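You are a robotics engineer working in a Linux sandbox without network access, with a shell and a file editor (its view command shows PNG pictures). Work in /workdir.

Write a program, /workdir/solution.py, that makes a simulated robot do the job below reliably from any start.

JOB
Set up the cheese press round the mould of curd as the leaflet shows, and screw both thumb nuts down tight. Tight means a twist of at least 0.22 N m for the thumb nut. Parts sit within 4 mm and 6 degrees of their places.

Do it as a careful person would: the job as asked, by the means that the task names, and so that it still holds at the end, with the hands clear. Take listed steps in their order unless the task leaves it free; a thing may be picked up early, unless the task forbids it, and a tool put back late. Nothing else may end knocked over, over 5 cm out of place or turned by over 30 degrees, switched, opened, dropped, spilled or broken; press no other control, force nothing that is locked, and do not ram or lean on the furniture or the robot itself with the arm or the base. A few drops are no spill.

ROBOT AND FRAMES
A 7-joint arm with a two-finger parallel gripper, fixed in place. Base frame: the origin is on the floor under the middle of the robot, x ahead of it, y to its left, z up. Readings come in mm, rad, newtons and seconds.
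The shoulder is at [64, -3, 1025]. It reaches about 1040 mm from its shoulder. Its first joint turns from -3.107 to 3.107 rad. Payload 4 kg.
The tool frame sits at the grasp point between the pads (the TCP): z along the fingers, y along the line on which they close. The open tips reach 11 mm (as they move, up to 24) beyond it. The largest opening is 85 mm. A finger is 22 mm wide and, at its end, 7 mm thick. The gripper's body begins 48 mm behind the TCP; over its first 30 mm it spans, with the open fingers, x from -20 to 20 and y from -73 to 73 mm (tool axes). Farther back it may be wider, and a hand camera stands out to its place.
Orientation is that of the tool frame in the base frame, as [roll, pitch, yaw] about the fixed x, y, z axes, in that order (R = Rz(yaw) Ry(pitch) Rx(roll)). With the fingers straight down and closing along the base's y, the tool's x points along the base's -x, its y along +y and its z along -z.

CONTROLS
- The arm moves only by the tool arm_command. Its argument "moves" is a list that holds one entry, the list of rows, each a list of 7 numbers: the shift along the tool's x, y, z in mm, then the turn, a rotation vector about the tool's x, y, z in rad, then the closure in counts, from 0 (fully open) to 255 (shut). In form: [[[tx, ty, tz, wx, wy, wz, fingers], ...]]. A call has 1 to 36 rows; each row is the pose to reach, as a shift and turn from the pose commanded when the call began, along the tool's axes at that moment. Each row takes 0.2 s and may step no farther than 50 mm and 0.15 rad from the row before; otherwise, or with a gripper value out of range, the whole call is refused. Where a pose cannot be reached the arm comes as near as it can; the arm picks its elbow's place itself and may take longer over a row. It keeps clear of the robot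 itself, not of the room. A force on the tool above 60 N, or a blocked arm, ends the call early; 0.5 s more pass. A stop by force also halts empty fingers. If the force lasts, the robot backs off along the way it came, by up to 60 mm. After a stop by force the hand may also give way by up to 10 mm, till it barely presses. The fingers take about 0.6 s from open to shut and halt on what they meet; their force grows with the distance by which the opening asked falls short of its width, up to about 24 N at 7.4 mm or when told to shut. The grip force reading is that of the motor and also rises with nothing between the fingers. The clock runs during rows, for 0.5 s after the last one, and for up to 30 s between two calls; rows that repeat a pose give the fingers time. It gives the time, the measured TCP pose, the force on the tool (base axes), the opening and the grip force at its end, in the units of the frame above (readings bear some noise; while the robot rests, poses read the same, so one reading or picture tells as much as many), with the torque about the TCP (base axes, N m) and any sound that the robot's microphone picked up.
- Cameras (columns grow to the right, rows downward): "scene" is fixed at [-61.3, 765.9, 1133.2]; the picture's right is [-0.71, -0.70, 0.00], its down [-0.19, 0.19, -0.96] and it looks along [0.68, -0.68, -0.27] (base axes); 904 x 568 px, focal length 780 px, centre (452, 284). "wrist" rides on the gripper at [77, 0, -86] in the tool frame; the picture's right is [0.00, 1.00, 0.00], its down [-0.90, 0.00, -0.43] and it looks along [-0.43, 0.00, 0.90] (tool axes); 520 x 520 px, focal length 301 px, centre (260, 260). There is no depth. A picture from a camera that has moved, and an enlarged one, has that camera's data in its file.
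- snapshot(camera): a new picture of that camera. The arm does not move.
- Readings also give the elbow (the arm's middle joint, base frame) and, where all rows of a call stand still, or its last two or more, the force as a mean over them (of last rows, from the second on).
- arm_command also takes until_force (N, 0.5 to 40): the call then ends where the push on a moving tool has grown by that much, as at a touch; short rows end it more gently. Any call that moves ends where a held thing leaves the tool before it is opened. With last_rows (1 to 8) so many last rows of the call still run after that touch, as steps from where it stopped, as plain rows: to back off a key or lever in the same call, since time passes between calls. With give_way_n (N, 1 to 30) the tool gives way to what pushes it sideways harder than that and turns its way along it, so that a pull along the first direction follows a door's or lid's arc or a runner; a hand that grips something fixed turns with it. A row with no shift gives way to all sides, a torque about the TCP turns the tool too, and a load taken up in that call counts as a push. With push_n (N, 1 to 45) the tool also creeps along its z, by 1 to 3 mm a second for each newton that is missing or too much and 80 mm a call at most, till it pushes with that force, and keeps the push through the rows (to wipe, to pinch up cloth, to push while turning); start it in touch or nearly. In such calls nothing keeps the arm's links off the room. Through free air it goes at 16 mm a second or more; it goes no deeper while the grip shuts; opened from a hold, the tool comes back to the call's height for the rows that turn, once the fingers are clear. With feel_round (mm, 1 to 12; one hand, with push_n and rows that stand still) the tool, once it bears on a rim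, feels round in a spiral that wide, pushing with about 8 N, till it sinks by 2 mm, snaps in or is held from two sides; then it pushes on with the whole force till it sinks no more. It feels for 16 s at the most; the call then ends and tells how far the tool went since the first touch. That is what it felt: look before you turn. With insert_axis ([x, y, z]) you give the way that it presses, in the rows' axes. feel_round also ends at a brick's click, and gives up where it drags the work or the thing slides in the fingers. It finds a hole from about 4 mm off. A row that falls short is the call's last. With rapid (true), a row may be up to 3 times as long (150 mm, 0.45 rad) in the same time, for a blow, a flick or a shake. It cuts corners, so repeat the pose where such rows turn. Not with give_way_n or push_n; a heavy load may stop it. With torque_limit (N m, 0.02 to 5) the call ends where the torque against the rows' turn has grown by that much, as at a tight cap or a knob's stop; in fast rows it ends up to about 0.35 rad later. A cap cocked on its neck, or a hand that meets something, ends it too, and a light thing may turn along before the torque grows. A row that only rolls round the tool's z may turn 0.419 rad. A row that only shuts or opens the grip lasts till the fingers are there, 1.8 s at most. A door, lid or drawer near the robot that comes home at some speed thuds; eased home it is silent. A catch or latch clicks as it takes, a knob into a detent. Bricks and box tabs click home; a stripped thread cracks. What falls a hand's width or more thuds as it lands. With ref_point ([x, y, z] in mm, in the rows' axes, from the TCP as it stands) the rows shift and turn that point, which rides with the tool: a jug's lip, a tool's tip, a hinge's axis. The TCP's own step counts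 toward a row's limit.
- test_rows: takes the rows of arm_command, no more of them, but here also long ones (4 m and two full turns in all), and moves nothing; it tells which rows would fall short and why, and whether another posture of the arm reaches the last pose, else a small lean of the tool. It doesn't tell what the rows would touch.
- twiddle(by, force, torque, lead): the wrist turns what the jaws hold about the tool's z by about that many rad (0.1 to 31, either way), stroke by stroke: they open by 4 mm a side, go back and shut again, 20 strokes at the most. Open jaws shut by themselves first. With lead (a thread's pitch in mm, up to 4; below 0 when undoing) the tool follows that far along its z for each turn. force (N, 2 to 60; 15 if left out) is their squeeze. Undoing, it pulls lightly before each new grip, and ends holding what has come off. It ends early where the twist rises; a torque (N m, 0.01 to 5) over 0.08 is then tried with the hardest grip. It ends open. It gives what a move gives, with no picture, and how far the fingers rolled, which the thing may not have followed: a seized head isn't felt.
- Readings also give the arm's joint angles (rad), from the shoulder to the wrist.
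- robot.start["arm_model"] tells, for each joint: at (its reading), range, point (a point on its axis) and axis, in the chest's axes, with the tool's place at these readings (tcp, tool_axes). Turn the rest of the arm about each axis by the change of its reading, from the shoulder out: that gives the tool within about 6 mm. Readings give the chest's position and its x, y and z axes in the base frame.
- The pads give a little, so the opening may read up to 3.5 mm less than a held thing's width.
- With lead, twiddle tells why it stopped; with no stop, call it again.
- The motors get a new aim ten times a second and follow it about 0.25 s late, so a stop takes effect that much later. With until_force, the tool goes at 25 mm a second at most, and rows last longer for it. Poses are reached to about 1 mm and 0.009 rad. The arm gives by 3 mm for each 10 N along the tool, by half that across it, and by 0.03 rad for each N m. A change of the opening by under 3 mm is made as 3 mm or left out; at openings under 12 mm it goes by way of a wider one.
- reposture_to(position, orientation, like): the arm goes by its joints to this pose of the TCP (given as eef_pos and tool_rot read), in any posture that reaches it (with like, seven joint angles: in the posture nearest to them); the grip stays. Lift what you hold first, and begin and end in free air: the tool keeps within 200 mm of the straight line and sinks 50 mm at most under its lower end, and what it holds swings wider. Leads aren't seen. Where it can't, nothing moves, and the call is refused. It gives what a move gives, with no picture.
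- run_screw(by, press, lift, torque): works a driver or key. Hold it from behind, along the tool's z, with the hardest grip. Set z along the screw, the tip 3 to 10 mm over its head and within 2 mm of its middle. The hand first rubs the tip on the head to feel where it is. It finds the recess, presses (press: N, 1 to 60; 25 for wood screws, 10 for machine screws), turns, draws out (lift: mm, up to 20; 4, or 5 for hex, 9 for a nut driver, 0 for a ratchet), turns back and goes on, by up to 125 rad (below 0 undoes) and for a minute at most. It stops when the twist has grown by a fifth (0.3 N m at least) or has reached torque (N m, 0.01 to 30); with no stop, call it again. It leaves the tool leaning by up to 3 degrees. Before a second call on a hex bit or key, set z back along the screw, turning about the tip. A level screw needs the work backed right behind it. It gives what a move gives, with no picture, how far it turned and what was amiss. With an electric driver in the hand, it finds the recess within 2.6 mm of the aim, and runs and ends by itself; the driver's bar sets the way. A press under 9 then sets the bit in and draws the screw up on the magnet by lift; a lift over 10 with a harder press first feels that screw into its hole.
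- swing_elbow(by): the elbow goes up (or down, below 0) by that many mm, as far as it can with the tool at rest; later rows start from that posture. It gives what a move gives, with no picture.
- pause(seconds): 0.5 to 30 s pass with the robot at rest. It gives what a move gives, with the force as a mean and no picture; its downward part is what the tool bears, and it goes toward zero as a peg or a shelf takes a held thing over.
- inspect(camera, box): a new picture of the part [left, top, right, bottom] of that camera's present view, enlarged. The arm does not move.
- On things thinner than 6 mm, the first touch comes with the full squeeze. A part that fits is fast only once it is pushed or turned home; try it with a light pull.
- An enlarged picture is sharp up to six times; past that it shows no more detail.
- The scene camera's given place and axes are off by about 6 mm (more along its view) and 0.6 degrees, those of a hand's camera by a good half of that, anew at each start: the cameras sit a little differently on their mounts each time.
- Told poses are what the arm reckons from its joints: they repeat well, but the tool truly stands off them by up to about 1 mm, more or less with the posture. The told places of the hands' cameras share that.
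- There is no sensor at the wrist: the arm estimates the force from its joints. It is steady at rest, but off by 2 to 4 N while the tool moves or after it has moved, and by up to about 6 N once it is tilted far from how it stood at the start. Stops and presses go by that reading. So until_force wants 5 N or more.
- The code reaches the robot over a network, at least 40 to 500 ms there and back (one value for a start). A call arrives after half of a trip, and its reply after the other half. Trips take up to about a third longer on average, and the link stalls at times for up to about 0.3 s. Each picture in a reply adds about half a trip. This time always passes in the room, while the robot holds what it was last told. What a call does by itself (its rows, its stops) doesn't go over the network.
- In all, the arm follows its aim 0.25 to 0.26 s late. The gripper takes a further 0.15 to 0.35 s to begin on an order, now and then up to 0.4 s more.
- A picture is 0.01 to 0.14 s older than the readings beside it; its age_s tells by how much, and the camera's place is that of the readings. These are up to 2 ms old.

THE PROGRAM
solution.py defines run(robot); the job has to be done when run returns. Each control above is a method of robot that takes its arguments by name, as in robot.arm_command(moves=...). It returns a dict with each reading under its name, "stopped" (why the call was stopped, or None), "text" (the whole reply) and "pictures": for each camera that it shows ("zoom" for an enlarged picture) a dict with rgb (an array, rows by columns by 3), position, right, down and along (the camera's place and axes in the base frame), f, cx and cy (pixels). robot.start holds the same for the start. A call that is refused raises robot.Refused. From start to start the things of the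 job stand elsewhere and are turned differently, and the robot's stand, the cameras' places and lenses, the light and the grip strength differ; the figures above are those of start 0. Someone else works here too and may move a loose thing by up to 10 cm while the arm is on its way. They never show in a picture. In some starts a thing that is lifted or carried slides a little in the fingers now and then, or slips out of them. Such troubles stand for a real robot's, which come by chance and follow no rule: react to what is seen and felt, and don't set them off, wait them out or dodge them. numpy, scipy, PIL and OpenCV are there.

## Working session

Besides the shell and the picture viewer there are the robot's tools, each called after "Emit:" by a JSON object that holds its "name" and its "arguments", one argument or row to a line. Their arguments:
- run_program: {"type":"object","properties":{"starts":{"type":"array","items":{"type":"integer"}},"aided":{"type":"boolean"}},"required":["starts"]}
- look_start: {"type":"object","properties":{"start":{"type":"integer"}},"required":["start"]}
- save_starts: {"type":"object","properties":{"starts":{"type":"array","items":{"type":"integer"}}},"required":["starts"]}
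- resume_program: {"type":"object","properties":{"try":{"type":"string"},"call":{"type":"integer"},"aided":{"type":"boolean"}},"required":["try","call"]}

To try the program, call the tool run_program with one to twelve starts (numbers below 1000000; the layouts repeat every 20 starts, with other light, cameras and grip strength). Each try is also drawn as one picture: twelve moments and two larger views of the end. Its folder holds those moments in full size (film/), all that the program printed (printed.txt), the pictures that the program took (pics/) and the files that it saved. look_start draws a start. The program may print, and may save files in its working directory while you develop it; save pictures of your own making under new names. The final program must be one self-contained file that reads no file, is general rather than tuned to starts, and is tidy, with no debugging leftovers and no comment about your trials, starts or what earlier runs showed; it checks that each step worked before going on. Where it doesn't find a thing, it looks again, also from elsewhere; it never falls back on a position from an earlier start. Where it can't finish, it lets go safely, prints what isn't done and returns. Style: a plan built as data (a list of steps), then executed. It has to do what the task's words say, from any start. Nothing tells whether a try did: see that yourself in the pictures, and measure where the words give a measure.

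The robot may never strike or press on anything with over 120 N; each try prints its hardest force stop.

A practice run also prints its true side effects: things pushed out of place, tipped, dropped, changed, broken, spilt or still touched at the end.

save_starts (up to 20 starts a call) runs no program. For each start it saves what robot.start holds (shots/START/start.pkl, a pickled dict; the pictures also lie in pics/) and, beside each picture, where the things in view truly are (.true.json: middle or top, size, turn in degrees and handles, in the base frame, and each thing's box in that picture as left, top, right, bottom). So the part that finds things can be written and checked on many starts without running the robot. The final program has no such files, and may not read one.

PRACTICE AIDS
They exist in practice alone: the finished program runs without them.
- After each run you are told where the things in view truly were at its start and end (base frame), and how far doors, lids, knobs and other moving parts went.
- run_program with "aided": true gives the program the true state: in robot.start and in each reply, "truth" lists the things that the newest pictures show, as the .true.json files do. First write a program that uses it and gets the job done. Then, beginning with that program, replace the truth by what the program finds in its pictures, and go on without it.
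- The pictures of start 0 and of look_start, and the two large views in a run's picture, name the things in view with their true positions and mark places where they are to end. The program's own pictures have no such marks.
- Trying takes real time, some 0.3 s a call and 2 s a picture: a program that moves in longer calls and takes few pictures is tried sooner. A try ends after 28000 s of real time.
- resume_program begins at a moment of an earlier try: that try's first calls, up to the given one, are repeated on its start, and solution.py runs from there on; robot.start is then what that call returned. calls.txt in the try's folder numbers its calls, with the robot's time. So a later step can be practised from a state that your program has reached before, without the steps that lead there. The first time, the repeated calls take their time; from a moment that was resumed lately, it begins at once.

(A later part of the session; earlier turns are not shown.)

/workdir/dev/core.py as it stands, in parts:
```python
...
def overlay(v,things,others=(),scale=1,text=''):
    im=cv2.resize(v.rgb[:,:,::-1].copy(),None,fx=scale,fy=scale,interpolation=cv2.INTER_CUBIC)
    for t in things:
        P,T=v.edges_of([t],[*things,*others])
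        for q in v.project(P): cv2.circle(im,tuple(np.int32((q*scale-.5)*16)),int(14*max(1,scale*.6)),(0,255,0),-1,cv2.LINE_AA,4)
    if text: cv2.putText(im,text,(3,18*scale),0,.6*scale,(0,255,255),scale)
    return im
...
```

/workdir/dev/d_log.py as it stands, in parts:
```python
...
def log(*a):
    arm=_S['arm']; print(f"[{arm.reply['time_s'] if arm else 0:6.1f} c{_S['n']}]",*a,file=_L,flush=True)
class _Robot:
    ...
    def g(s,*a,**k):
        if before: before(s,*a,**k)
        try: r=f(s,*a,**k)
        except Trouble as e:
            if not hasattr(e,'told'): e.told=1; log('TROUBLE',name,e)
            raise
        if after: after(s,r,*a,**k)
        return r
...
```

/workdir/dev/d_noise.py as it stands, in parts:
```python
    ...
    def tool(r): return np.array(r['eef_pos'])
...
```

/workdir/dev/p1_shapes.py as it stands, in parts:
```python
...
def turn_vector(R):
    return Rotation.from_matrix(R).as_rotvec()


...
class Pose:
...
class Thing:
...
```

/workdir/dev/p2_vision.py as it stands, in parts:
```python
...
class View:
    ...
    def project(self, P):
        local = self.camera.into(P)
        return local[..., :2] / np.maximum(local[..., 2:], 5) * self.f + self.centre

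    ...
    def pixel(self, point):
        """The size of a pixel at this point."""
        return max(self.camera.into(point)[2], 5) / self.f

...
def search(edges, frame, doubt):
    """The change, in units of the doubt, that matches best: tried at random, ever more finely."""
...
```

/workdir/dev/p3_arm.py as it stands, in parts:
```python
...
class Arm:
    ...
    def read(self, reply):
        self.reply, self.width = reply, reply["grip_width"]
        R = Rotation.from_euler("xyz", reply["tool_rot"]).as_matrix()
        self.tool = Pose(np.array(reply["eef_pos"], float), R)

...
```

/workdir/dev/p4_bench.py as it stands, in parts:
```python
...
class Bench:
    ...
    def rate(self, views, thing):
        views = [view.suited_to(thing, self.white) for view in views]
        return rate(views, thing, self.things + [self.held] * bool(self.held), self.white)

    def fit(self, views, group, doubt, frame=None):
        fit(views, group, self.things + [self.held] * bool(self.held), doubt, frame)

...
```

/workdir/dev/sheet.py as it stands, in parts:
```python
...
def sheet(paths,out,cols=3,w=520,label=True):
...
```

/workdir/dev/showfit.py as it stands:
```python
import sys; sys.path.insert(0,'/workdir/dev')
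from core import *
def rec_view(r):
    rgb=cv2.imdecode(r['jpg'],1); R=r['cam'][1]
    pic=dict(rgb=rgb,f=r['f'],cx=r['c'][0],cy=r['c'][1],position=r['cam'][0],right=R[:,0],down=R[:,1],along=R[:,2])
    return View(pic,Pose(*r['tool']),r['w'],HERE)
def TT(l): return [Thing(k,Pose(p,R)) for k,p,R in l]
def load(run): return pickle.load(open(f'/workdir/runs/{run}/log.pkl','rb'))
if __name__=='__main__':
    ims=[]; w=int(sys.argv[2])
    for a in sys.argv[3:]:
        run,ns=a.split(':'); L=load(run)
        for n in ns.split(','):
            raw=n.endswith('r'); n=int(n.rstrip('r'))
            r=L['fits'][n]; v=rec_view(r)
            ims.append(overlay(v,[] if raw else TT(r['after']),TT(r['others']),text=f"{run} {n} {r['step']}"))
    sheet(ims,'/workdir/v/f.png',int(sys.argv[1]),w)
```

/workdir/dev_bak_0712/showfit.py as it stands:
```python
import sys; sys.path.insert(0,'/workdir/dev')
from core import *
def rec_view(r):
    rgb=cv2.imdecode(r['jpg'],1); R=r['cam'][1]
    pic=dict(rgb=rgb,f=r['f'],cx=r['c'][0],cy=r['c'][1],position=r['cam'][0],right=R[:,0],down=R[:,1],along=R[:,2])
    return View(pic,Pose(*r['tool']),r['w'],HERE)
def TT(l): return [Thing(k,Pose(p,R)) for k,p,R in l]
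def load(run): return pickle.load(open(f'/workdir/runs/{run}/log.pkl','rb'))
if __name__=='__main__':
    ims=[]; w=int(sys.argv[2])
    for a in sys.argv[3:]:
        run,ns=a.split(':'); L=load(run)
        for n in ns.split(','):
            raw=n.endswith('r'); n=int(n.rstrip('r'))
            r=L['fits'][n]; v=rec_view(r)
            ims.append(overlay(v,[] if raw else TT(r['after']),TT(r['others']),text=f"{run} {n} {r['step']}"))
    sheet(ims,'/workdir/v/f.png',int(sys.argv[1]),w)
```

```bash
cd /workdir; for s in 54 59 62 63; do echo "start $s"; grep -E "== nut|IN dz|stop " runs/031_start$s/log.txt | awk '/== nut/{f=1} f' | cut -c1-150 | sed -E 's/stopped in row ([0-9]+): the force on the tool changed by as much as was/row \1/' | head -14; done; python3 dev/sm.py 031 | grep -v "nut [12]:" | cut -c1-190 | head -90
```

```text
start 54
[ 608.5 c359] == nut 1
[ 635.7 c377]   stop row 13 ask [721.9, 105.5, 985.7] F [2.1, 0.3, 1.1] w 35.5
[ 650.0 c384]   stop row 13 ask [722.3, 105.1, 986.0] F [2.5, 0.1, 1.0] w 35.5
[ 663.8 c391]   stop row 13 ask [722.8, 106.8, 989.1] F [1.0, -1.4, 0.6] w 35.5
[ 692.2 c406]   stop row 12 ask [721.6, 105.1, 989.2] F [0.6, -2.2, 3.3] w 35.5
[ 705.2 c413]   stop row 13 ask [723.5, 104.9, 986.3] F [1.1, -1.9, 1.9] w 35.5
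[ 738.9 c430]   stop row 8 aske [724.1, 104.9, 986.5] F [-1.1, -0.7, -0.3] w 35.2
[ 741.0 c430]   IN dz 0.6 aim 0.5 xy [ 0.2 -0.2] F [-1.1, -0.7, -0.3] w 35.2
[ 748.2 c436] == nut 2
[ 793.4 c462]   stop row 12 ask [719.3, 274.0, 990.1] F [-0.1, -3.2, 0.2] w 34.9
[ 852.0 c493]   stop row 11 ask [718.0, 273.4, 987.7] F [1.7, -0.7, 1.6] w 34.9
[ 897.2 c517]   stop row 13 ask [718.4, 275.2, 990.5] F [0.9, -2.2, 1.5] w 34.9
[ 958.0 c546]   stop row 7 aske [486.2, -30.9, 773.6] F [0.7, -1.2, 1.9] w 34.9
[1012.2 c583] == nut 2
start 59
[ 767.9 c490] == nut 1
[ 794.8 c508]   stop row 13 ask [674.7, -9.2, 985.7] F [0.2, -0.2, 1.4] w 35.3
[ 822.6 c523]   stop row 13 ask [674.6, -9.3, 985.9] F [0.5, 0.5, 1.0] w 35.3
[ 836.1 c530]   stop row 13 ask [675.2, -9.9, 985.8] F [0.7, 1.5, 1.5] w 34.7
[ 849.8 c537]   stop row 13 ask [674.9, -10.0, 985.7] F [0.7, 0.7, 1.7] w 34.7
[ 906.5 c568]   stop row 13 ask [676.8, -8.1, 989.0] F [0.9, 0.6, 0.5] w 35.3
[ 933.3 c583]   stop row 13 ask [673.7, -10.7, 988.5] F [0.6, 0.6, 1.9] w 34.7
[ 946.0 c590]   stop row 13 ask [677.6, -10.5, 988.7] F [0.9, -0.4, 1.4] w 34.7
[1009.8 c632] == nut 1
[1038.7 c650]   stop row 13 ask [675.7, -10.0, 985.2] F [1.1, 0.3, 1.7] w 34.7
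[1080.8 c673]   stop row 13 ask [676.4, -10.2, 985.2] F [-0.1, -0.3, 0.5] w 34.7
[1152.0 c712]   stop row 13 ask [677.8, -8.3, 988.3] F [0.7, 0.1, 1.2] w 34.7
[1164.7 c719]   stop row 13 ask [677.6, -12.5, 988.3] F [0.4, -0.4, 0.6] w 34.7
[1177.2 c726]   stop row 12 ask [675.3, -9.9, 988.3] F [1.1, -0.3, 1.2] w 34.7
start 62
[1132.0 c591] == nut 1
[1163.0 c609]   stop row 11 ask [582.4, 18.0, 985.8] F [1.0, -0.9, 2.0] w 35.1
[1177.9 c616]   stop row 13 ask [582.5, 18.1, 985.9] F [-0.2, 0.1, 0.6] w 35.1
[1193.2 c623]   stop row 13 ask [583.0, 18.4, 985.9] F [1.3, -0.1, 1.1] w 35.1
[1208.7 c630]   stop row 13 ask [582.9, 18.1, 985.7] F [1.6, 0.8, -0.2] w 34.8
[1224.5 c637]   stop row 13 ask [582.4, 18.2, 986.0] F [0.5, -1.6, 1.3] w 35.1
[1239.8 c644]   stop row 12 ask [582.4, 17.9, 985.9] F [0.9, 0.5, 1.7] w 35.1
[1255.0 c651]   stop row 13 ask [582.6, 18.0, 986.0] F [-0.2, -0.2, 1.7] w 35.1
[1270.2 c658]   stop row 13 ask [582.8, 17.8, 985.9] F [0.0, -1.4, 0.4] w 34.8
[1285.5 c665]   stop row 13 ask [582.7, 18.0, 985.9] F [0.2, -3.2, 1.1] w 35.1
[1301.2 c672]   stop row 11 ask [582.5, 16.3, 989.0] F [1.0, -1.0, 0.7] w 34.8
[1315.3 c679]   stop row 11 ask [581.2, 17.8, 989.0] F [-0.5, -3.0, 0.7] w 34.8
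[1329.4 c686]   stop row 12 ask [584.4, 18.2, 989.1] F [-1.4, 0.7, 0.5] w 34.8
[1344.6 c691]   stop row 7 aske [367.4, -113.2, 772.6] F [0.0, -0.3, 1.3] w 34.8
start 63
[ 711.9 c417] == nut 1
[ 753.4 c443]   stop row 13 ask [673.0, 68.1, 985.2] F [-0.3, 0.6, 0.3] w 35.7
[ 767.1 c450]   stop row 13 ask [673.2, 68.4, 985.6] F [0.7, -0.3, 0.9] w 35.7
[ 781.1 c457]   stop row 11 ask [673.5, 68.0, 985.4] F [4.0, 1.2, 0.7] w 35.7
[ 794.3 c464]   stop row 12 ask [672.1, 68.5, 988.5] F [-1.6, 1.5, 0.8] w 35.7
[ 807.0 c471]   stop row 13 ask [673.9, 68.0, 985.5] F [0.2, -0.4, 1.4] w 34.8
[ 850.6 c494]   stop row 13 ask [674.6, 69.9, 988.3] F [0.4, 0.7, 0.9] w 34.8
[ 863.6 c501]   stop row 12 ask [674.1, 65.7, 988.3] F [-0.4, 0.0, 0.1] w 34.8
[ 876.4 c508]   stop row 13 ask [672.5, 67.7, 988.6] F [-0.2, 1.5, -0.7] w 34.8
[ 889.5 c515]   stop row 13 ask [675.2, 67.4, 985.1] F [-2.0, 1.4, 0.3] w 34.8
[ 892.8 c516]   stop row 9 aske [675.3, 67.4, 985.1] F [-2.8, 0.9, -1.1] w 34.8
[ 895.3 c516]   IN dz 0.2 aim 0.4 xy [ 0.6 -0.2] F [-2.8, 0.9, -1.1] w 34.8
[ 902.8 c522] == nut 2
[ 948.4 c549]   stop row 13 ask [668.5, 236.7, 987.0] F [-0.1, 0.1, 0.8] w 35.1
031_start52 blocked {'nut 1': 21} repost 9 tw 
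  c103 mould: fit#8 confirm mould moved [ 2.0 -3.2  0.0] deg [0.0 0.0 0.0] 0.06/0.20/0.34 
  c103 mould: TROUBLE pick the mould is not where it was seen
  c148 mould: exam#0 mould tipped 0 level [416.0 332.7 776.0] 0.83/0.60/0.88  
  c148 mould: survey 12 clutter 1338 missing []
  end 2177.0s c1083 real 2417
031_start53 blocked {'spring 1': 12, 'spring 2': 1, 'nut 1': 17} repost 10 tw 
  c235 seat 1: fit#44 confirm seat moved [ 2.8 -3.5  0.0] deg [0.0 0.0 0.0] 0.09/0.01/0.51 
  c235 seat 1: TROUBLE pick the seat is not where it was seen
  c241 seat 1: fit#46 seen_in_place seat moved [-2.1 -0.9 -8.6] deg [ 1.4  0.4 -0.0] 0.16/0.23/0.31 
  c281 seat 1: exam#0 seat tipped 0 level [568.3  56.3 745.0] 0.87/0.59/1.06  
  c281 seat 1: survey 7 clutter 1690 missing []
  c350 spring 1: fit#63 measure_hold spring moved [-2.6 -0.1  5.3] deg [ 0.1  0.2 -0.0] 0.64/0.59/0.36 
  c443 spring 1: TROUBLE insert the spring 1 does not go into its place
  c443 spring 1: set down at [640.5  69.5 740.0]
  c492 spring 1: survey 5 clutter 1690 missing []
  c533 spring 2: fit#108 measure_hold spring moved [-3.0  0.1  4.2] deg [-0.0  1.6 -0.0] 0.64/0.53/0.37 
  c542 spring 2: fit#111 measure_hold spring moved [ 0.8 -0.0 -1.3] deg [ 0.1 -5.2 -0.0] 0.59/0.55/0.37 
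  end 2349.0s c1260 real 2656
031_start54 blocked {'nut 1': 2} repost 6 tw 15.0 10.8 15.0 15.0 13.9 6.8T 1.2T 0.0T 0.0T
  c321 spring 2: fit#66 measure_hold spring moved [-3.8  0.3  2.9] deg [0.0 1.2 0.0] 0.58/0.60/0.41 
  end 1783.4s c810 real 2489
031_start55 blocked {'nut 1': 7} repost 11 tw 
  end 1750.0s c1055 real 2276
031_start56 blocked {'nut 1': 14} repost 8 tw 
  end 1769.9s c1038 real 2178
031_start57 blocked {} repost 9 tw 
  c85 pan: fit#2 measure_hold pan moved [ 6.8 -0.3 -1.4] deg [-2.4 -0.0  0.0] 0.74/0.75/0.31 
  c106 mould: stop stopped in row 11: the held thing left the tool; the commanded pose is [516.1, 379.5, 1067.6] F [0.5, 0.8, 2.2] w 0.0
  c106 mould: SOUND heard: thud
  c106 mould: TROUBLE insert the part slipped out of the fingers
  c113 mould: fit#10 seen_in_place mould moved [ -2.5  -0.6 -10.1] deg [-1.6 -0.2  0.0] 0.42/0.16/0.41 
  c145 mould: survey 11 clutter 1173 missing ['mould']
  c145 mould: TROUBLE put the mould was not found
  c150 mould: fit#12 seen_in_place mould moved [-3.0 -0.4 -9.2] deg [-2.7 -1.3  0.0] 0.46/0.15/0.42 
  c193 mould: survey 11 clutter 1173 missing ['mould']
  c193 mould: TROUBLE put the mould was not found
  c198 mould: fit#14 seen_in_place mould moved [-3.5 -0.4 -8.1] deg [-0.9 -1.8  0.0] 0.46/0.16/0.42 
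  c230 mould: survey 11 clutter 1173 missing ['mould']
  c230 mould: TROUBLE put the mould was not found
  c235 mould: fit#16 seen_in_place mould moved [-2.3 -0.1 -8.7] deg [-1.2  0.8  0.0] 0.41/0.16/0.42 
  c277 mould: survey 11 clutter 1173 missing ['mould']
  c277 mould: TROUBLE put the mould was not found
  end 456.4s c278 real 540
031_start58 blocked {'nut 1': 10} repost 13 tw 
  c160 block: stop stopped in row 6: the held thing left the tool; the commanded pose is  [697.2, -7.2, 917.5] F [-1.5, 1.1, 2.3] w 0.0
  c160 block: TROUBLE insert the part slipped out of the fingers
  c167 block: fit#24 seen_in_place block moved [-1.4 -2.3 -9.0] deg [-0.4 -1.5  0.0] 0.30/0.00/0.39 
  c207 block: exam#0 block tipped 0 level [731.8 -94.0 760.0] 0.87/0.43/0.96  
  c207 block: survey 10 clutter 1429 missing []
  end 1938.8s c1112 real 2392
031_start59 blocked {'nut 1': 1, 'nut 2': 4} repost 18 tw 
  c80 pan: stop stopped in row 10: the held thing left the tool; the commanded pose is [630.6, 319.4, 1009.6] F [0.4, 0.5, 0.6] w 0.0
  c80 pan: SOUND heard: thud
  c80 pan: TROUBLE insert the part slipped out of the fingers
  c87 pan: fit#3 seen_in_place pan moved [-2.6 -0.1 13.6] deg [-0.3 -1.8 -0.0] 0.37/0.24/0.49 
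  c127 pan: exam#0 pan tipped 0 level [683.2 293.8 749.0] 0.80/0.80/1.02  
  c170 mould: fit#13 measure_hold mould moved [-0.1  2.4  3.9] deg [-0.9 -0.2 -0.0] 0.74/0.53/0.33 
  c327 seat 2: stop stopped in row 5: the held thing left the tool; the commanded pose is  [760.3, -188.6, 879.5] F [0.0, 0.1, 0.7] w 0.0
  c327 seat 2: TROUBLE insert the part slipped out of the fingers
  c334 seat 2: fit#57 seen_in_place seat moved [ 1.1 -0.6 -3.2] deg [-1.5 -0.7  0.0] 0.12/0.22/0.42 
  c384 seat 2: exam#1 seat tipped 0 level [ 755.9 -189.9  745.0] 0.89/0.59/1.07  
  c384 seat 2: survey 6 clutter 997 missing []
  c415 spring 1: fit#65 confirm spring moved [-0.0 -0.1  0.0] deg [0.0 0.0 0.0] 0.49/0.82/0.49 
  end 2696.4s c1609 real 3215
031_start60 blocked {'spring 1': 4, 'pale bar': 1, 'nut 1': 24} repost 7 tw 
  c293 spring 1: fit#59 measure_hold spring moved [-1.9 -0.1  3.8] deg [0.1 0.7 0.0] 0.63/0.64/0.37 
  c387 pale bar: fit#90 measure_hold pale bar moved [ 0.3  0.4 -0.5] deg [ 0.0 -6.0  0.0] 0.76/0.29/0.24 
  end 1724.8s c1080 real 2201
031_start61 blocked {'nut 1': 30} repost 10 tw 
  c86 pan: fit#2 measure_hold pan moved [-9.4 -2.1 11.7] deg [ 7.4 -0.6  0.0] 0.64/0.63/0.28 
  end 1888.6s c1038 real 2215
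031_start62 blocked {'spring 2': 22, 'nut 1': 3} repost 12 tw 
  c145 follower: fit#20 seen_in_place follower moved [1.0 0.7 5.3] deg [-0.0  0.4 -0.0] 0.85/0.63/0.35 
  c227 post: fit#42 seen_in_place post moved [-2.3  0.5  5.9] deg [-0.2 -0.1  0.0] 0.83/0.31/0.50 
  c331 spring 2: fit#69 measure_hold spring moved [-2.2  0.2  3.2] deg [ 0.1 -3.7  0.0] 0.72/0.60/0.33 
  c415 spring 2: TROUBLE insert the spring 2 does not go into its place
  c415 spring 2: set down at [ 603.6 -300.2  740.0]
  c455 spring 2: survey 4 clutter 1567 missing []
  c471 spring 2: fit#104 measure_hold spring moved [-1.6 -0.4  4.1] deg [0.0 0.2 0.0] 0.65/0.61/0.33 
  end 2415.8s c1232 real 2545
031_start63 blocked {'nut 1': 3, 'nut 2': 9} repost 11 tw 
  c318 spring 2: fit#65 confirm spring moved [ 0.4 -3.7  0.0] deg [0.0 0.0 0.0] 0.03/0.84/0.41 
  c318 spring 2: TROUBLE pick the spring is not where it was seen
  c324 spring 2: fit#67 seen_in_place spring moved [ 2.7 -2.9 -6.5] deg [ 3.7  1.6 -0.0] 0.22/0.53/0.30 
  c362 spring 2: exam#0 spring tipped 0 level [ 444.8 -131.4  758.0] 0.71/0.88/0.87  
  c362 spring 2: survey 4 clutter 1369 missing []
  end 1870.7s c1071 real 2043
```

```bash
cd /workdir/dev; cat > t51.py <<'EOF'
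from t30 import *
import re,glob,os
import collections
for d in sorted(glob.glob('/workdir/runs/031_start*')):
    run=os.path.basename(d); L=load(run); lines=open(d+'/log.txt').read().split('\n')
    J={}
    for l in open(d+'/joints.txt'):
        m=re.match(r'(\d+) \w+ .*?\[(.*?)\] \[.*?\] \[(.*?)\] ([\d.]+)',l); J[int(m[1])]=(np.array(eval(m[2])),np.array(eval(m[3])))
    rows=[]
    for i,l in enumerate(lines):
        m=re.search(r'c(\d+)\]   fit#(\d+) measure_hold nut',l)
        if not m or 'lobes' not in lines[i+1]: continue
        c,n=int(m[1]),int(m[2]); r=L['fits'][n]; t=TT(r['after'])[0]; tool=Pose(*r['tool'])
        mv=np.array([float(x) for x in re.search(r'moved \[(.*)\]',lines[i+1])[1].split()]); p=t.pose.p+tool.R@mv
        if c+2 not in J or n+2>=len(L['fits']) or L['fits'][n+2]['group'][0][0]!='rod': continue
        rod=TT(L['fits'][n+2]['after'])[0]; q=p+J[c+2][0]-tool.p; pre=p+J[c+1][0]-tool.p
        rows.append((q[2]-954,np.hypot(*(pre-rod.pose.p)[:2]),J[c+2][1][2],np.arcsin(tool.R[2,0]),t.pose.p[2]+J[c+2][0][2]-tool.p[2]-954))
    if not rows: continue
    a=np.array(rows); h=collections.Counter(np.round(a[:,0]*2)/2)
    print(run[4:],'lean %.2f'%a[0,3],'first',a[:2,0].round(1),' '.join(f'{k:.1f}:{v}' for k,v in sorted(h.items())))
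EOF
python3 t51.py; cd ..; grep -A22 "== spring 2" runs/031_start62/log.txt | head -24 | cut -c1-150 | sed -E 's/stopped in row ([0-9]+): the force on the tool changed by as much as was/row \1/'; grep -h "grip lean" -B1 runs/031_start*/log.txt | grep -A1 "== spring" | grep -o "lean [-0-9.]*" | sort | uniq -c; cd dev; python3 showfit.py 4 330 031_start62:69,71 031_start53:63,65
```

```text
start52 lean -0.00 first [ 0.5 -0. ] -2.5:1 -0.5:1 -0.0:1 0.5:11 1.0:21 1.5:2 3.0:2 3.5:9 4.0:10 4.5:2
start53 lean -0.10 first [0.4 0.3] -1.0:1 -0.5:2 0.0:5 0.5:13 1.0:15 1.5:2 2.5:1 3.0:8 3.5:6 4.0:5 4.5:2
start54 lean 0.10 first [-0.4  1. ] -1.0:8 -0.5:6 -0.0:2 0.5:5 1.0:1 2.0:2 2.5:3 3.0:1 3.5:1
start55 lean 0.00 first [-0.2 -0.2] -0.5:3 -0.0:30 0.5:10 1.0:3 2.0:2 2.5:1 3.0:7 3.5:3 4.0:1
start56 lean -0.10 first [0.4 0.6] -1.0:1 -0.5:3 0.0:11 0.5:19 1.0:8 2.5:1 3.0:6 3.5:7 4.0:3 4.5:1
start58 lean -0.00 first [-0.1 -0.3] -0.5:4 -0.0:19 0.5:14 1.0:7 1.5:2 2.5:1 3.0:5 3.5:6 4.0:2
start59 lean -0.00 first [0.2 0. ] -1.5:2 -1.0:9 -0.5:25 0.0:21 0.5:1 1.0:2 1.5:6 2.0:5 2.5:7 3.0:5 3.5:2 4.0:1 52.0:1 70.0:1
start60 lean 0.00 first [1.2 1.1] -0.0:4 0.5:19 1.0:11 1.5:2 3.0:3 3.5:7 4.0:9 4.5:4 5.0:1
start61 lean 0.00 first [0.5 0.8] 0.0:1 0.5:5 1.0:12 1.5:11 2.0:1 3.5:5 4.0:13 4.5:11 5.0:1
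start62 lean -0.10 first [0.4 0.6] -206.5:1 -205.5:1 -0.5:2 0.0:13 0.5:9 1.0:1 1.5:1 2.0:1 2.5:4 3.0:9 3.5:2 70.0:1
start63 lean -0.00 first [0.6 0.8] 0.0:3 0.5:14 1.0:5 1.5:1 2.5:1 3.0:2 3.5:8 4.0:1 4.5:1
[ 611.8 c307] == spring 2
[ 611.8 c307]   grip lean 0.0 roll -0.0 tipped 0 at [ 604.1 -300.6]
[ 621.5 c312]   fit#64 confirm spring moved [-0.3  0.4  0.0] deg [0.0 0.0 0.0] 0.64/0.83/0.45 
[ 628.6 c316]   fit#65 confirm spring moved [-0.2  0.1  0.0] deg [0.0 0.0 0.0] 0.67/0.76/0.40 
[ 642.8 c323]   fit#66 measure_hold spring moved [-1.5 -0.3  3.3] deg [ 0.1  0.1 -0.0] 0.66/0.58/0.36 
[ 642.8 c323]   fit#67 measure_goal base moved [0.0 0.1 0.0] deg [0.0 0.0 0.0] 0.39/0.05/0.02 0.00/0.00/0.00 
[ 642.8 c323]   fit#68 measure_goal rod moved [-1.3  0.1  0.0] deg [0.0 0.0 0.0] 0.62/0.59/0.22 
[ 649.4 c326]   stop row 8 aske [577.7, 188.1, 967.2] F [-3.3, -1.2, 0.3] w 17.7
[ 652.0 c326]   BLOCKED
[ 659.0 c331]   fit#69 measure_hold spring moved [-2.2  0.2  3.2] deg [ 0.1 -3.7  0.0] 0.72/0.60/0.33 
[ 659.0 c331]   fit#70 measure_goal base moved [ 0.0 -0.1  0.0] deg [0.0 0.0 0.0] 0.39/0.10/0.02 0.00/0.00/0.00 
[ 659.0 c331]   fit#71 measure_goal rod moved [-1.3  0.2  0.0] deg [0.0 0.0 0.0] 0.63/0.60/0.22 
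[ 665.7 c334]   stop row 3 aske [580.3, 189.6, 994.5] F [-0.7, -1.5, 1.2] w 17.7
[ 667.2 c334]   BLOCKED
[ 672.7 c339]   fit#72 measure_hold spring moved [-0.1 -0.0  0.3] deg [-0.1 -0.6  0.0] 0.72/0.58/0.34 
[ 672.7 c339]   fit#73 measure_goal base moved [-0.2  0.2  0.0] deg [0.0 0.0 0.0] 0.46/0.06/0.03 0.00/0.00/0.00 
[ 672.7 c339]   fit#74 measure_goal rod moved [-1.3 -0.0  0.0] deg [0.0 0.0 0.0] 0.63/0.58/0.22 
[ 679.4 c342]   stop row 3 aske [580.4, 190.2, 994.6] F [-0.5, 0.1, 1.9] w 17.7
[ 681.0 c342]   BLOCKED
[ 686.5 c347]   fit#75 measure_hold spring moved [ 0.4  0.2 -0.1] deg [ 0.1 -0.2 -0.0] 0.71/0.58/0.35 
[ 686.5 c347]   fit#76 measure_goal base moved [ 0.1 -0.3  0.0] deg [0.0 0.0 0.0] 0.45/0.07/0.03 0.00/0.00/0.00 
[ 686.5 c347]   fit#77 measure_goal rod moved [-1.2  0.1  0.0] deg [0.0 0.0 0.0] 0.63/0.55/0.22 
[ 693.4 c350]   stop row 3 aske [580.3, 188.3, 994.6] F [-0.3, -0.2, 1.7] w 17.7
--
      1 lean -0.18
     15 lean 0.0
      4 lean 0.1
      3 lean 0.18
      2 lean 0.25
```

View /workdir/v/f.png

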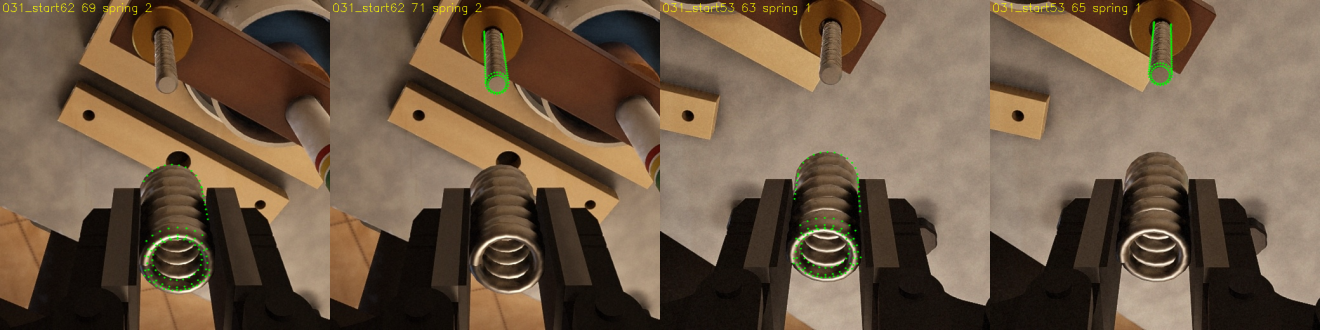

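```bash
cd /workdir/dev; cat > t52.py <<'EOF'
from t30 import *
import glob,os
def recs():
    for d in sorted(glob.glob('/workdir/runs/031_start*')+glob.glob('/workdir/runs/025_start*')):
        run=os.path.basename(d); L=load(run); last=None
        for n,r in enumerate(L['fits']):
            if r['who']=='measure_hold' and r['group'][0][0]=='spring' and last=='confirm': yield run,n,r,L['white']
            last=r['who']
if __name__=='__main__':
    R=list(recs()); pickle.dump(R,open('/tmp/springs.pkl','wb')); ims=[]
    for run,n,r,w in R:
        v=rec_view(r); g=TT(r['group'])[0]; t=TT(r['after'])[0]
        print(run[2:],n,'lean %.2f'%np.arcsin(v.tool.R[2,0]),((t.middle-g.middle)@v.tool.R).round(1),end=' | ')
        if (run,n) in(('031_start62',66),('031_start53',63)) or len(ims)==2:
            im=overlay(v,[g],(),3); c=np.int32(v.project(g.middle)*3); h=int(25/v.pixel(g.middle)*3); im=cv2.copyMakeBorder(im,h,h,h,h,0)
            ims.append(cv2.resize(im[c[1]:c[1]+2*h,c[0]:c[0]+2*h],(480,480),interpolation=cv2.INTER_AREA))
    sheet(ims[:3],'/workdir/v/f.png',3,480)
EOF
python3 t52.py
```

```text
5_start41 59 lean 0.10 [ 0.1 -0.4  1. ] | 5_start41 66 lean 0.25 [-1.6 -0.1  1.6] | 5_start43 59 lean -0.00 [0.3 0.1 2.4] | 5_start43 66 lean 0.18 [-0.4  0.1  1.4] | 5_start44 59 lean 0.10 [-2.1 -0.7  2.5] | 5_start45 70 lean 0.00 [0.  0.3 0.8] | 5_start45 77 lean 0.25 [ 0.7  0.8 -2.2] | 5_start46 105 lean 0.18 [-3.8  0.   4.2] | 5_start46 124 lean 0.18 [-2.2  1.   2.3] | 5_start49 61 lean -0.00 [-1.9 -0.1  2.8] | 5_start49 74 lean 0.01 [-0.8 -0.1  2.2] | 1_start52 63 lean 0.00 [-1.3  0.1  0.5] | 1_start52 70 lean -0.00 [-0.7 -0.5  2.8] | 1_start53 63 lean -0.00 [-2.6 -0.1  5.3] | 1_start53 101 lean 0.00 [ 0.7 -0.3  0.2] | 1_start53 108 lean -0.00 [-3.   0.1  4.2] | 1_start54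 59 lean 0.18 [-1.4  0.4  0.1] | 1_start54 66 lean 0.25 [-3.8  0.3  2.9] | 1_start55 59 lean -0.00 [-2.3  0.6  2.7] | 1_start55 66 lean 0.18 [-1.   1.2  3.3] | 1_start56 59 lean -0.00 [-3.1 -0.4  3.5] | 1_start56 66 lean 0.00 [-1.7 -0.5  2.9] | 1_start58 63 lean 0.00 [-1.8  0.2  1.5] | 1_start58 70 lean 0.10 [-1.4  0.5  0.3] | 1_start59 67 lean 0.18 [-0.2  0.2  1.1] | 1_start59 74 lean 0.00 [0.3 0.4 1.3] | 1_start60 59 lean 0.00 [-1.9 -0.1  3.8] | 1_start60 78 lean 0.00 [ 0.8 -0.1 -0.1] | 1_start61 59 lean 0.10 [ 0.   1.  -0.6] | 1_start61 66 lean 0.25 [-0.4  1.5  1.6] | 1_start62 59 lean -0.18 [ 0.7 -1.5 -0.5] | 1_start62 66 lean 0.00 [-1.5 -0.3  3.3] | 1_start62 104 lean -0.00 [-1.6 -0.4  4.1] | 1_start63 59 lean -0.00 [-0.6  0.4  0.2] | 1_start63 70 lean 0.10 [-3.   1.2  1.7] | 
```

View /workdir/v/f.png

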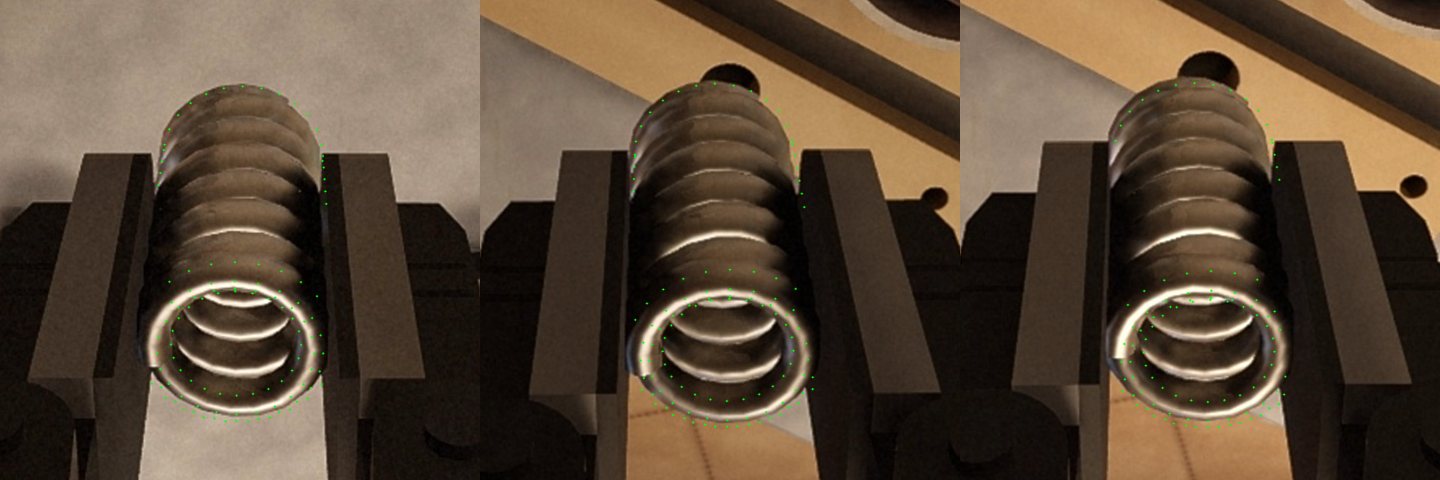

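```bash
cd /workdir/dev; cat > t53.py <<'EOF'
from t30 import *
import glob,os,collections
S=collections.defaultdict(list)
for d in sorted(glob.glob('/workdir/runs/031_start*')+glob.glob('/workdir/runs/025_start*')+glob.glob('/workdir/runs/022_start*')):
    run=os.path.basename(d); L=load(run); last=None
    for n,r in enumerate(L['fits']):
        if r['who']=='measure_hold' and last=='confirm':
            g=TT(r['group'])[0]; t=TT(r['after'])[0]; R=r['tool'][1]; mv=(t.middle-g.middle)@R; dg=np.degrees(turn_vector(t.pose.R@g.pose.R.T))@R
            S[g.kind].append([*mv,*dg])
            if g.kind not in('spring','pan','post') and (abs(mv[[0,2]]).max()>2.3 or abs(dg).max()>3.5): print(run,n,g.kind,'lean %.2f'%np.arcsin(R[2,0]),mv.round(1),dg.round(1))
        last=r['who']
for k,a in S.items():
    a=np.array(a); print(k,len(a),'median',np.median(a,0).round(1),'mad',(1.48*np.median(abs(a-np.median(a,0)),0)).round(1))
EOF
python3 t53.py
```

```text
022_start27 18 follower lean -0.00 [-0.1  1.4  3.4] [ 0.1 -0.6 -0.1]
022_start33 13 mould lean 0.00 [-0.5  2.1  4.2] [-0.7 -0.   0. ]
022_start33 109 nut lean -0.10 [-5.4  0.5  5.2] [ 0. -1. -0.]
022_start35 96 nut lean -0.10 [ 2.3  1.1 -1.3] [0.  1.4 0. ]
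025_start42 9 mould lean -0.00 [-2.7  1.5 -0.5] [-0.4 -0.  -0. ]
025_start44 9 mould lean -0.00 [-0.1 -1.3  2.6] [0.6 0.2 0. ]
025_start46 147 nut lean 0.10 [-1.   0.4  3.3] [-0.1  0.9  0. ]
025_start48 16 follower lean 0.00 [-0.4 -0.5  4.3] [-0.  -0.4  0. ]
025_start50 30 dark bar lean 0.10 [-0.  -0.4  4.4] [-0.1 -2.3  0. ]
031_start59 13 mould lean 0.00 [-0.1  2.4  3.9] [-0.9 -0.2 -0. ]
031_start61 120 nut lean 0.01 [ 2.   0.9 -2.4] [0.1 1.9 0. ]
pan 35 median [-0.6 -0.4  1.   0.3 -0.   0. ] mad [1.3 2.2 0.9 1.6 0.5 0. ]
mould 34 median [-0.1  1.  -0.3 -0.4 -0.1 -0. ] mad [0.7 1.  0.6 0.3 0.1 0. ]
follower 34 median [-0.1  0.1  0.1 -0.  -0.1 -0. ] mad [0.4 0.7 0.4 0.1 0.2 0. ]
block 32 median [ 0.4  0.1 -0.7 -0.1  0.1 -0. ] mad [0.5 0.7 0.5 0.1 0.3 0. ]
dark bar 31 median [-0.1 -0.3 -0.1  0.  -0.8  0. ] mad [0.5 0.7 0.5 0.1 0.4 0. ]
post 32 median [ 0.4  0.1 -0.9  0.2 -0.   0. ] mad [0.6 0.6 0.5 0.5 0.2 0. ]
seat 57 median [ 0.3  0.1 -0.1  0.   0.1  0. ] mad [0.6 0.9 0.6 0.1 0.3 0. ]
spring 53 median [-1.3  0.2  1.8  0.  -0.3 -0. ] mad [1.5 0.7 1.8 0.1 0.6 0. ]
pale bar 25 median [-0.1  0.1 -0.2 -0.  -0.5  0. ] mad [0.5 1.2 0.4 0.  0.4 0.1]
nut 83 median [ 0.4  0.1 -0.7 -0.   0.8  0. ] mad [0.8 0.7 0.9 0.1 0.6 0. ]
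```

```bash
cd /workdir/dev; cat > t54.py <<'EOF'
from t30 import *
R=pickle.load(open('/tmp/springs.pkl','rb'))
for D in ([0.5,1.5,6,.01,.03,.003],[0.3,1.5,5,.01,.08,.003]):
    out=[]
    for run,n,r,w in R:
        v=rec_view(r); g=TT(r['group'])[0]; t=Thing('spring',g.pose)
        fit([v],[t],TT(r['others']),D,Pose(v.tool.out(15*Z),g.pose.R)); out.append([*((t.pose.p-g.pose.p)@g.pose.R),np.degrees(turn_vector(t.pose.R@g.pose.R.T))@g.pose.R[:,1],rate([v],t,[],w).edges])
    a=np.array(out); print(D); [print(k,np.sort(a[:,i]).round(1 if i<4 else 2)[[0,1,2,8,17,26,-3,-2,-1]]) for i,k in enumerate(('x','y','z','pitch','edges'))]
EOF
python3 t54.py; cd ..; for s in 53 60 62; do grep -E "== spring|IN dz|BLOCKED" runs/031_start$s/log.txt | awk '/== spring/{f=1} f' | cut -c14-100 | uniq -c -f2| head -7; done
```

```text
[0.5, 1.5, 6, 0.01, 0.03, 0.003]
x [-0.9 -0.7 -0.6 -0.4 -0.3 -0.   0.1  0.2  0.3]
y [-1.7 -1.5 -1.1 -0.5 -0.   0.3  0.7  0.7  1.3]
z [-2.8 -2.8 -2.1 -1.5 -0.7  0.9  2.2  2.4  2.5]
pitch [-0.8 -0.7 -0.6 -0.1  0.5  0.9  1.1  1.4  1.9]
edges [0.47 0.47 0.5  0.57 0.6  0.62 0.64 0.64 0.65]
[0.3, 1.5, 5, 0.01, 0.08, 0.003]
x [-1.2 -1.2 -0.9 -0.7 -0.4 -0.1  0.2  0.3  0.7]
y [-1.7 -1.4 -1.1 -0.5 -0.   0.3  0.7  0.7  1.3]
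z [-2.8 -2.5 -2.1 -1.3 -0.2  0.9  2.   2.   3.1]
pitch [-1.9 -0.9 -0.7  0.2  1.   1.5  2.2  2.6  2.8]
edges [0.46 0.47 0.53 0.56 0.59 0.62 0.64 0.64 0.65]
      1  == spring 1
     12    BLOCKED
      1  == spring 1
      1    IN dz 1.4 aim 1.2 xy [ 0.3 -0.2] F [-1.3, -0.2, 1.3] w 17.6
      1  == spring 2
      1    BLOCKED
      1    IN dz 1.7 aim 1.3 xy [-0.1 -0.4] F [-1.8, 0.6, 2.2] w 18.8
      1  == spring 1
      4    BLOCKED
      1    IN dz 2.5 aim 2.4 xy [-1.1 -0.6] F [-0.4, -1.7, 0.3] w 18.9
      1  == spring 2
      1    IN dz 0.6 aim 1.1 xy [0.8 0.0] F [0.4, 0.5, -0.2] w 17.6
      1    BLOCKED
      1    IN dz 3.8 aim 3.7 xy [-0.5  0.2] F [0.3, 0.1, 0.3] w 33.9
      1  == spring 1
      1    IN dz 0.9 aim 1.2 xy [ 0.1 -0.0] F [0.1, -0.6, 1.6] w 18.3
      1  == spring 2
     12    BLOCKED
      1  == spring 2
     10    BLOCKED
      1    IN dz 1.2 aim 1.2 xy [-2.9 -1.1] F [-4.4, -4.1, 2.9] w 17.7
```

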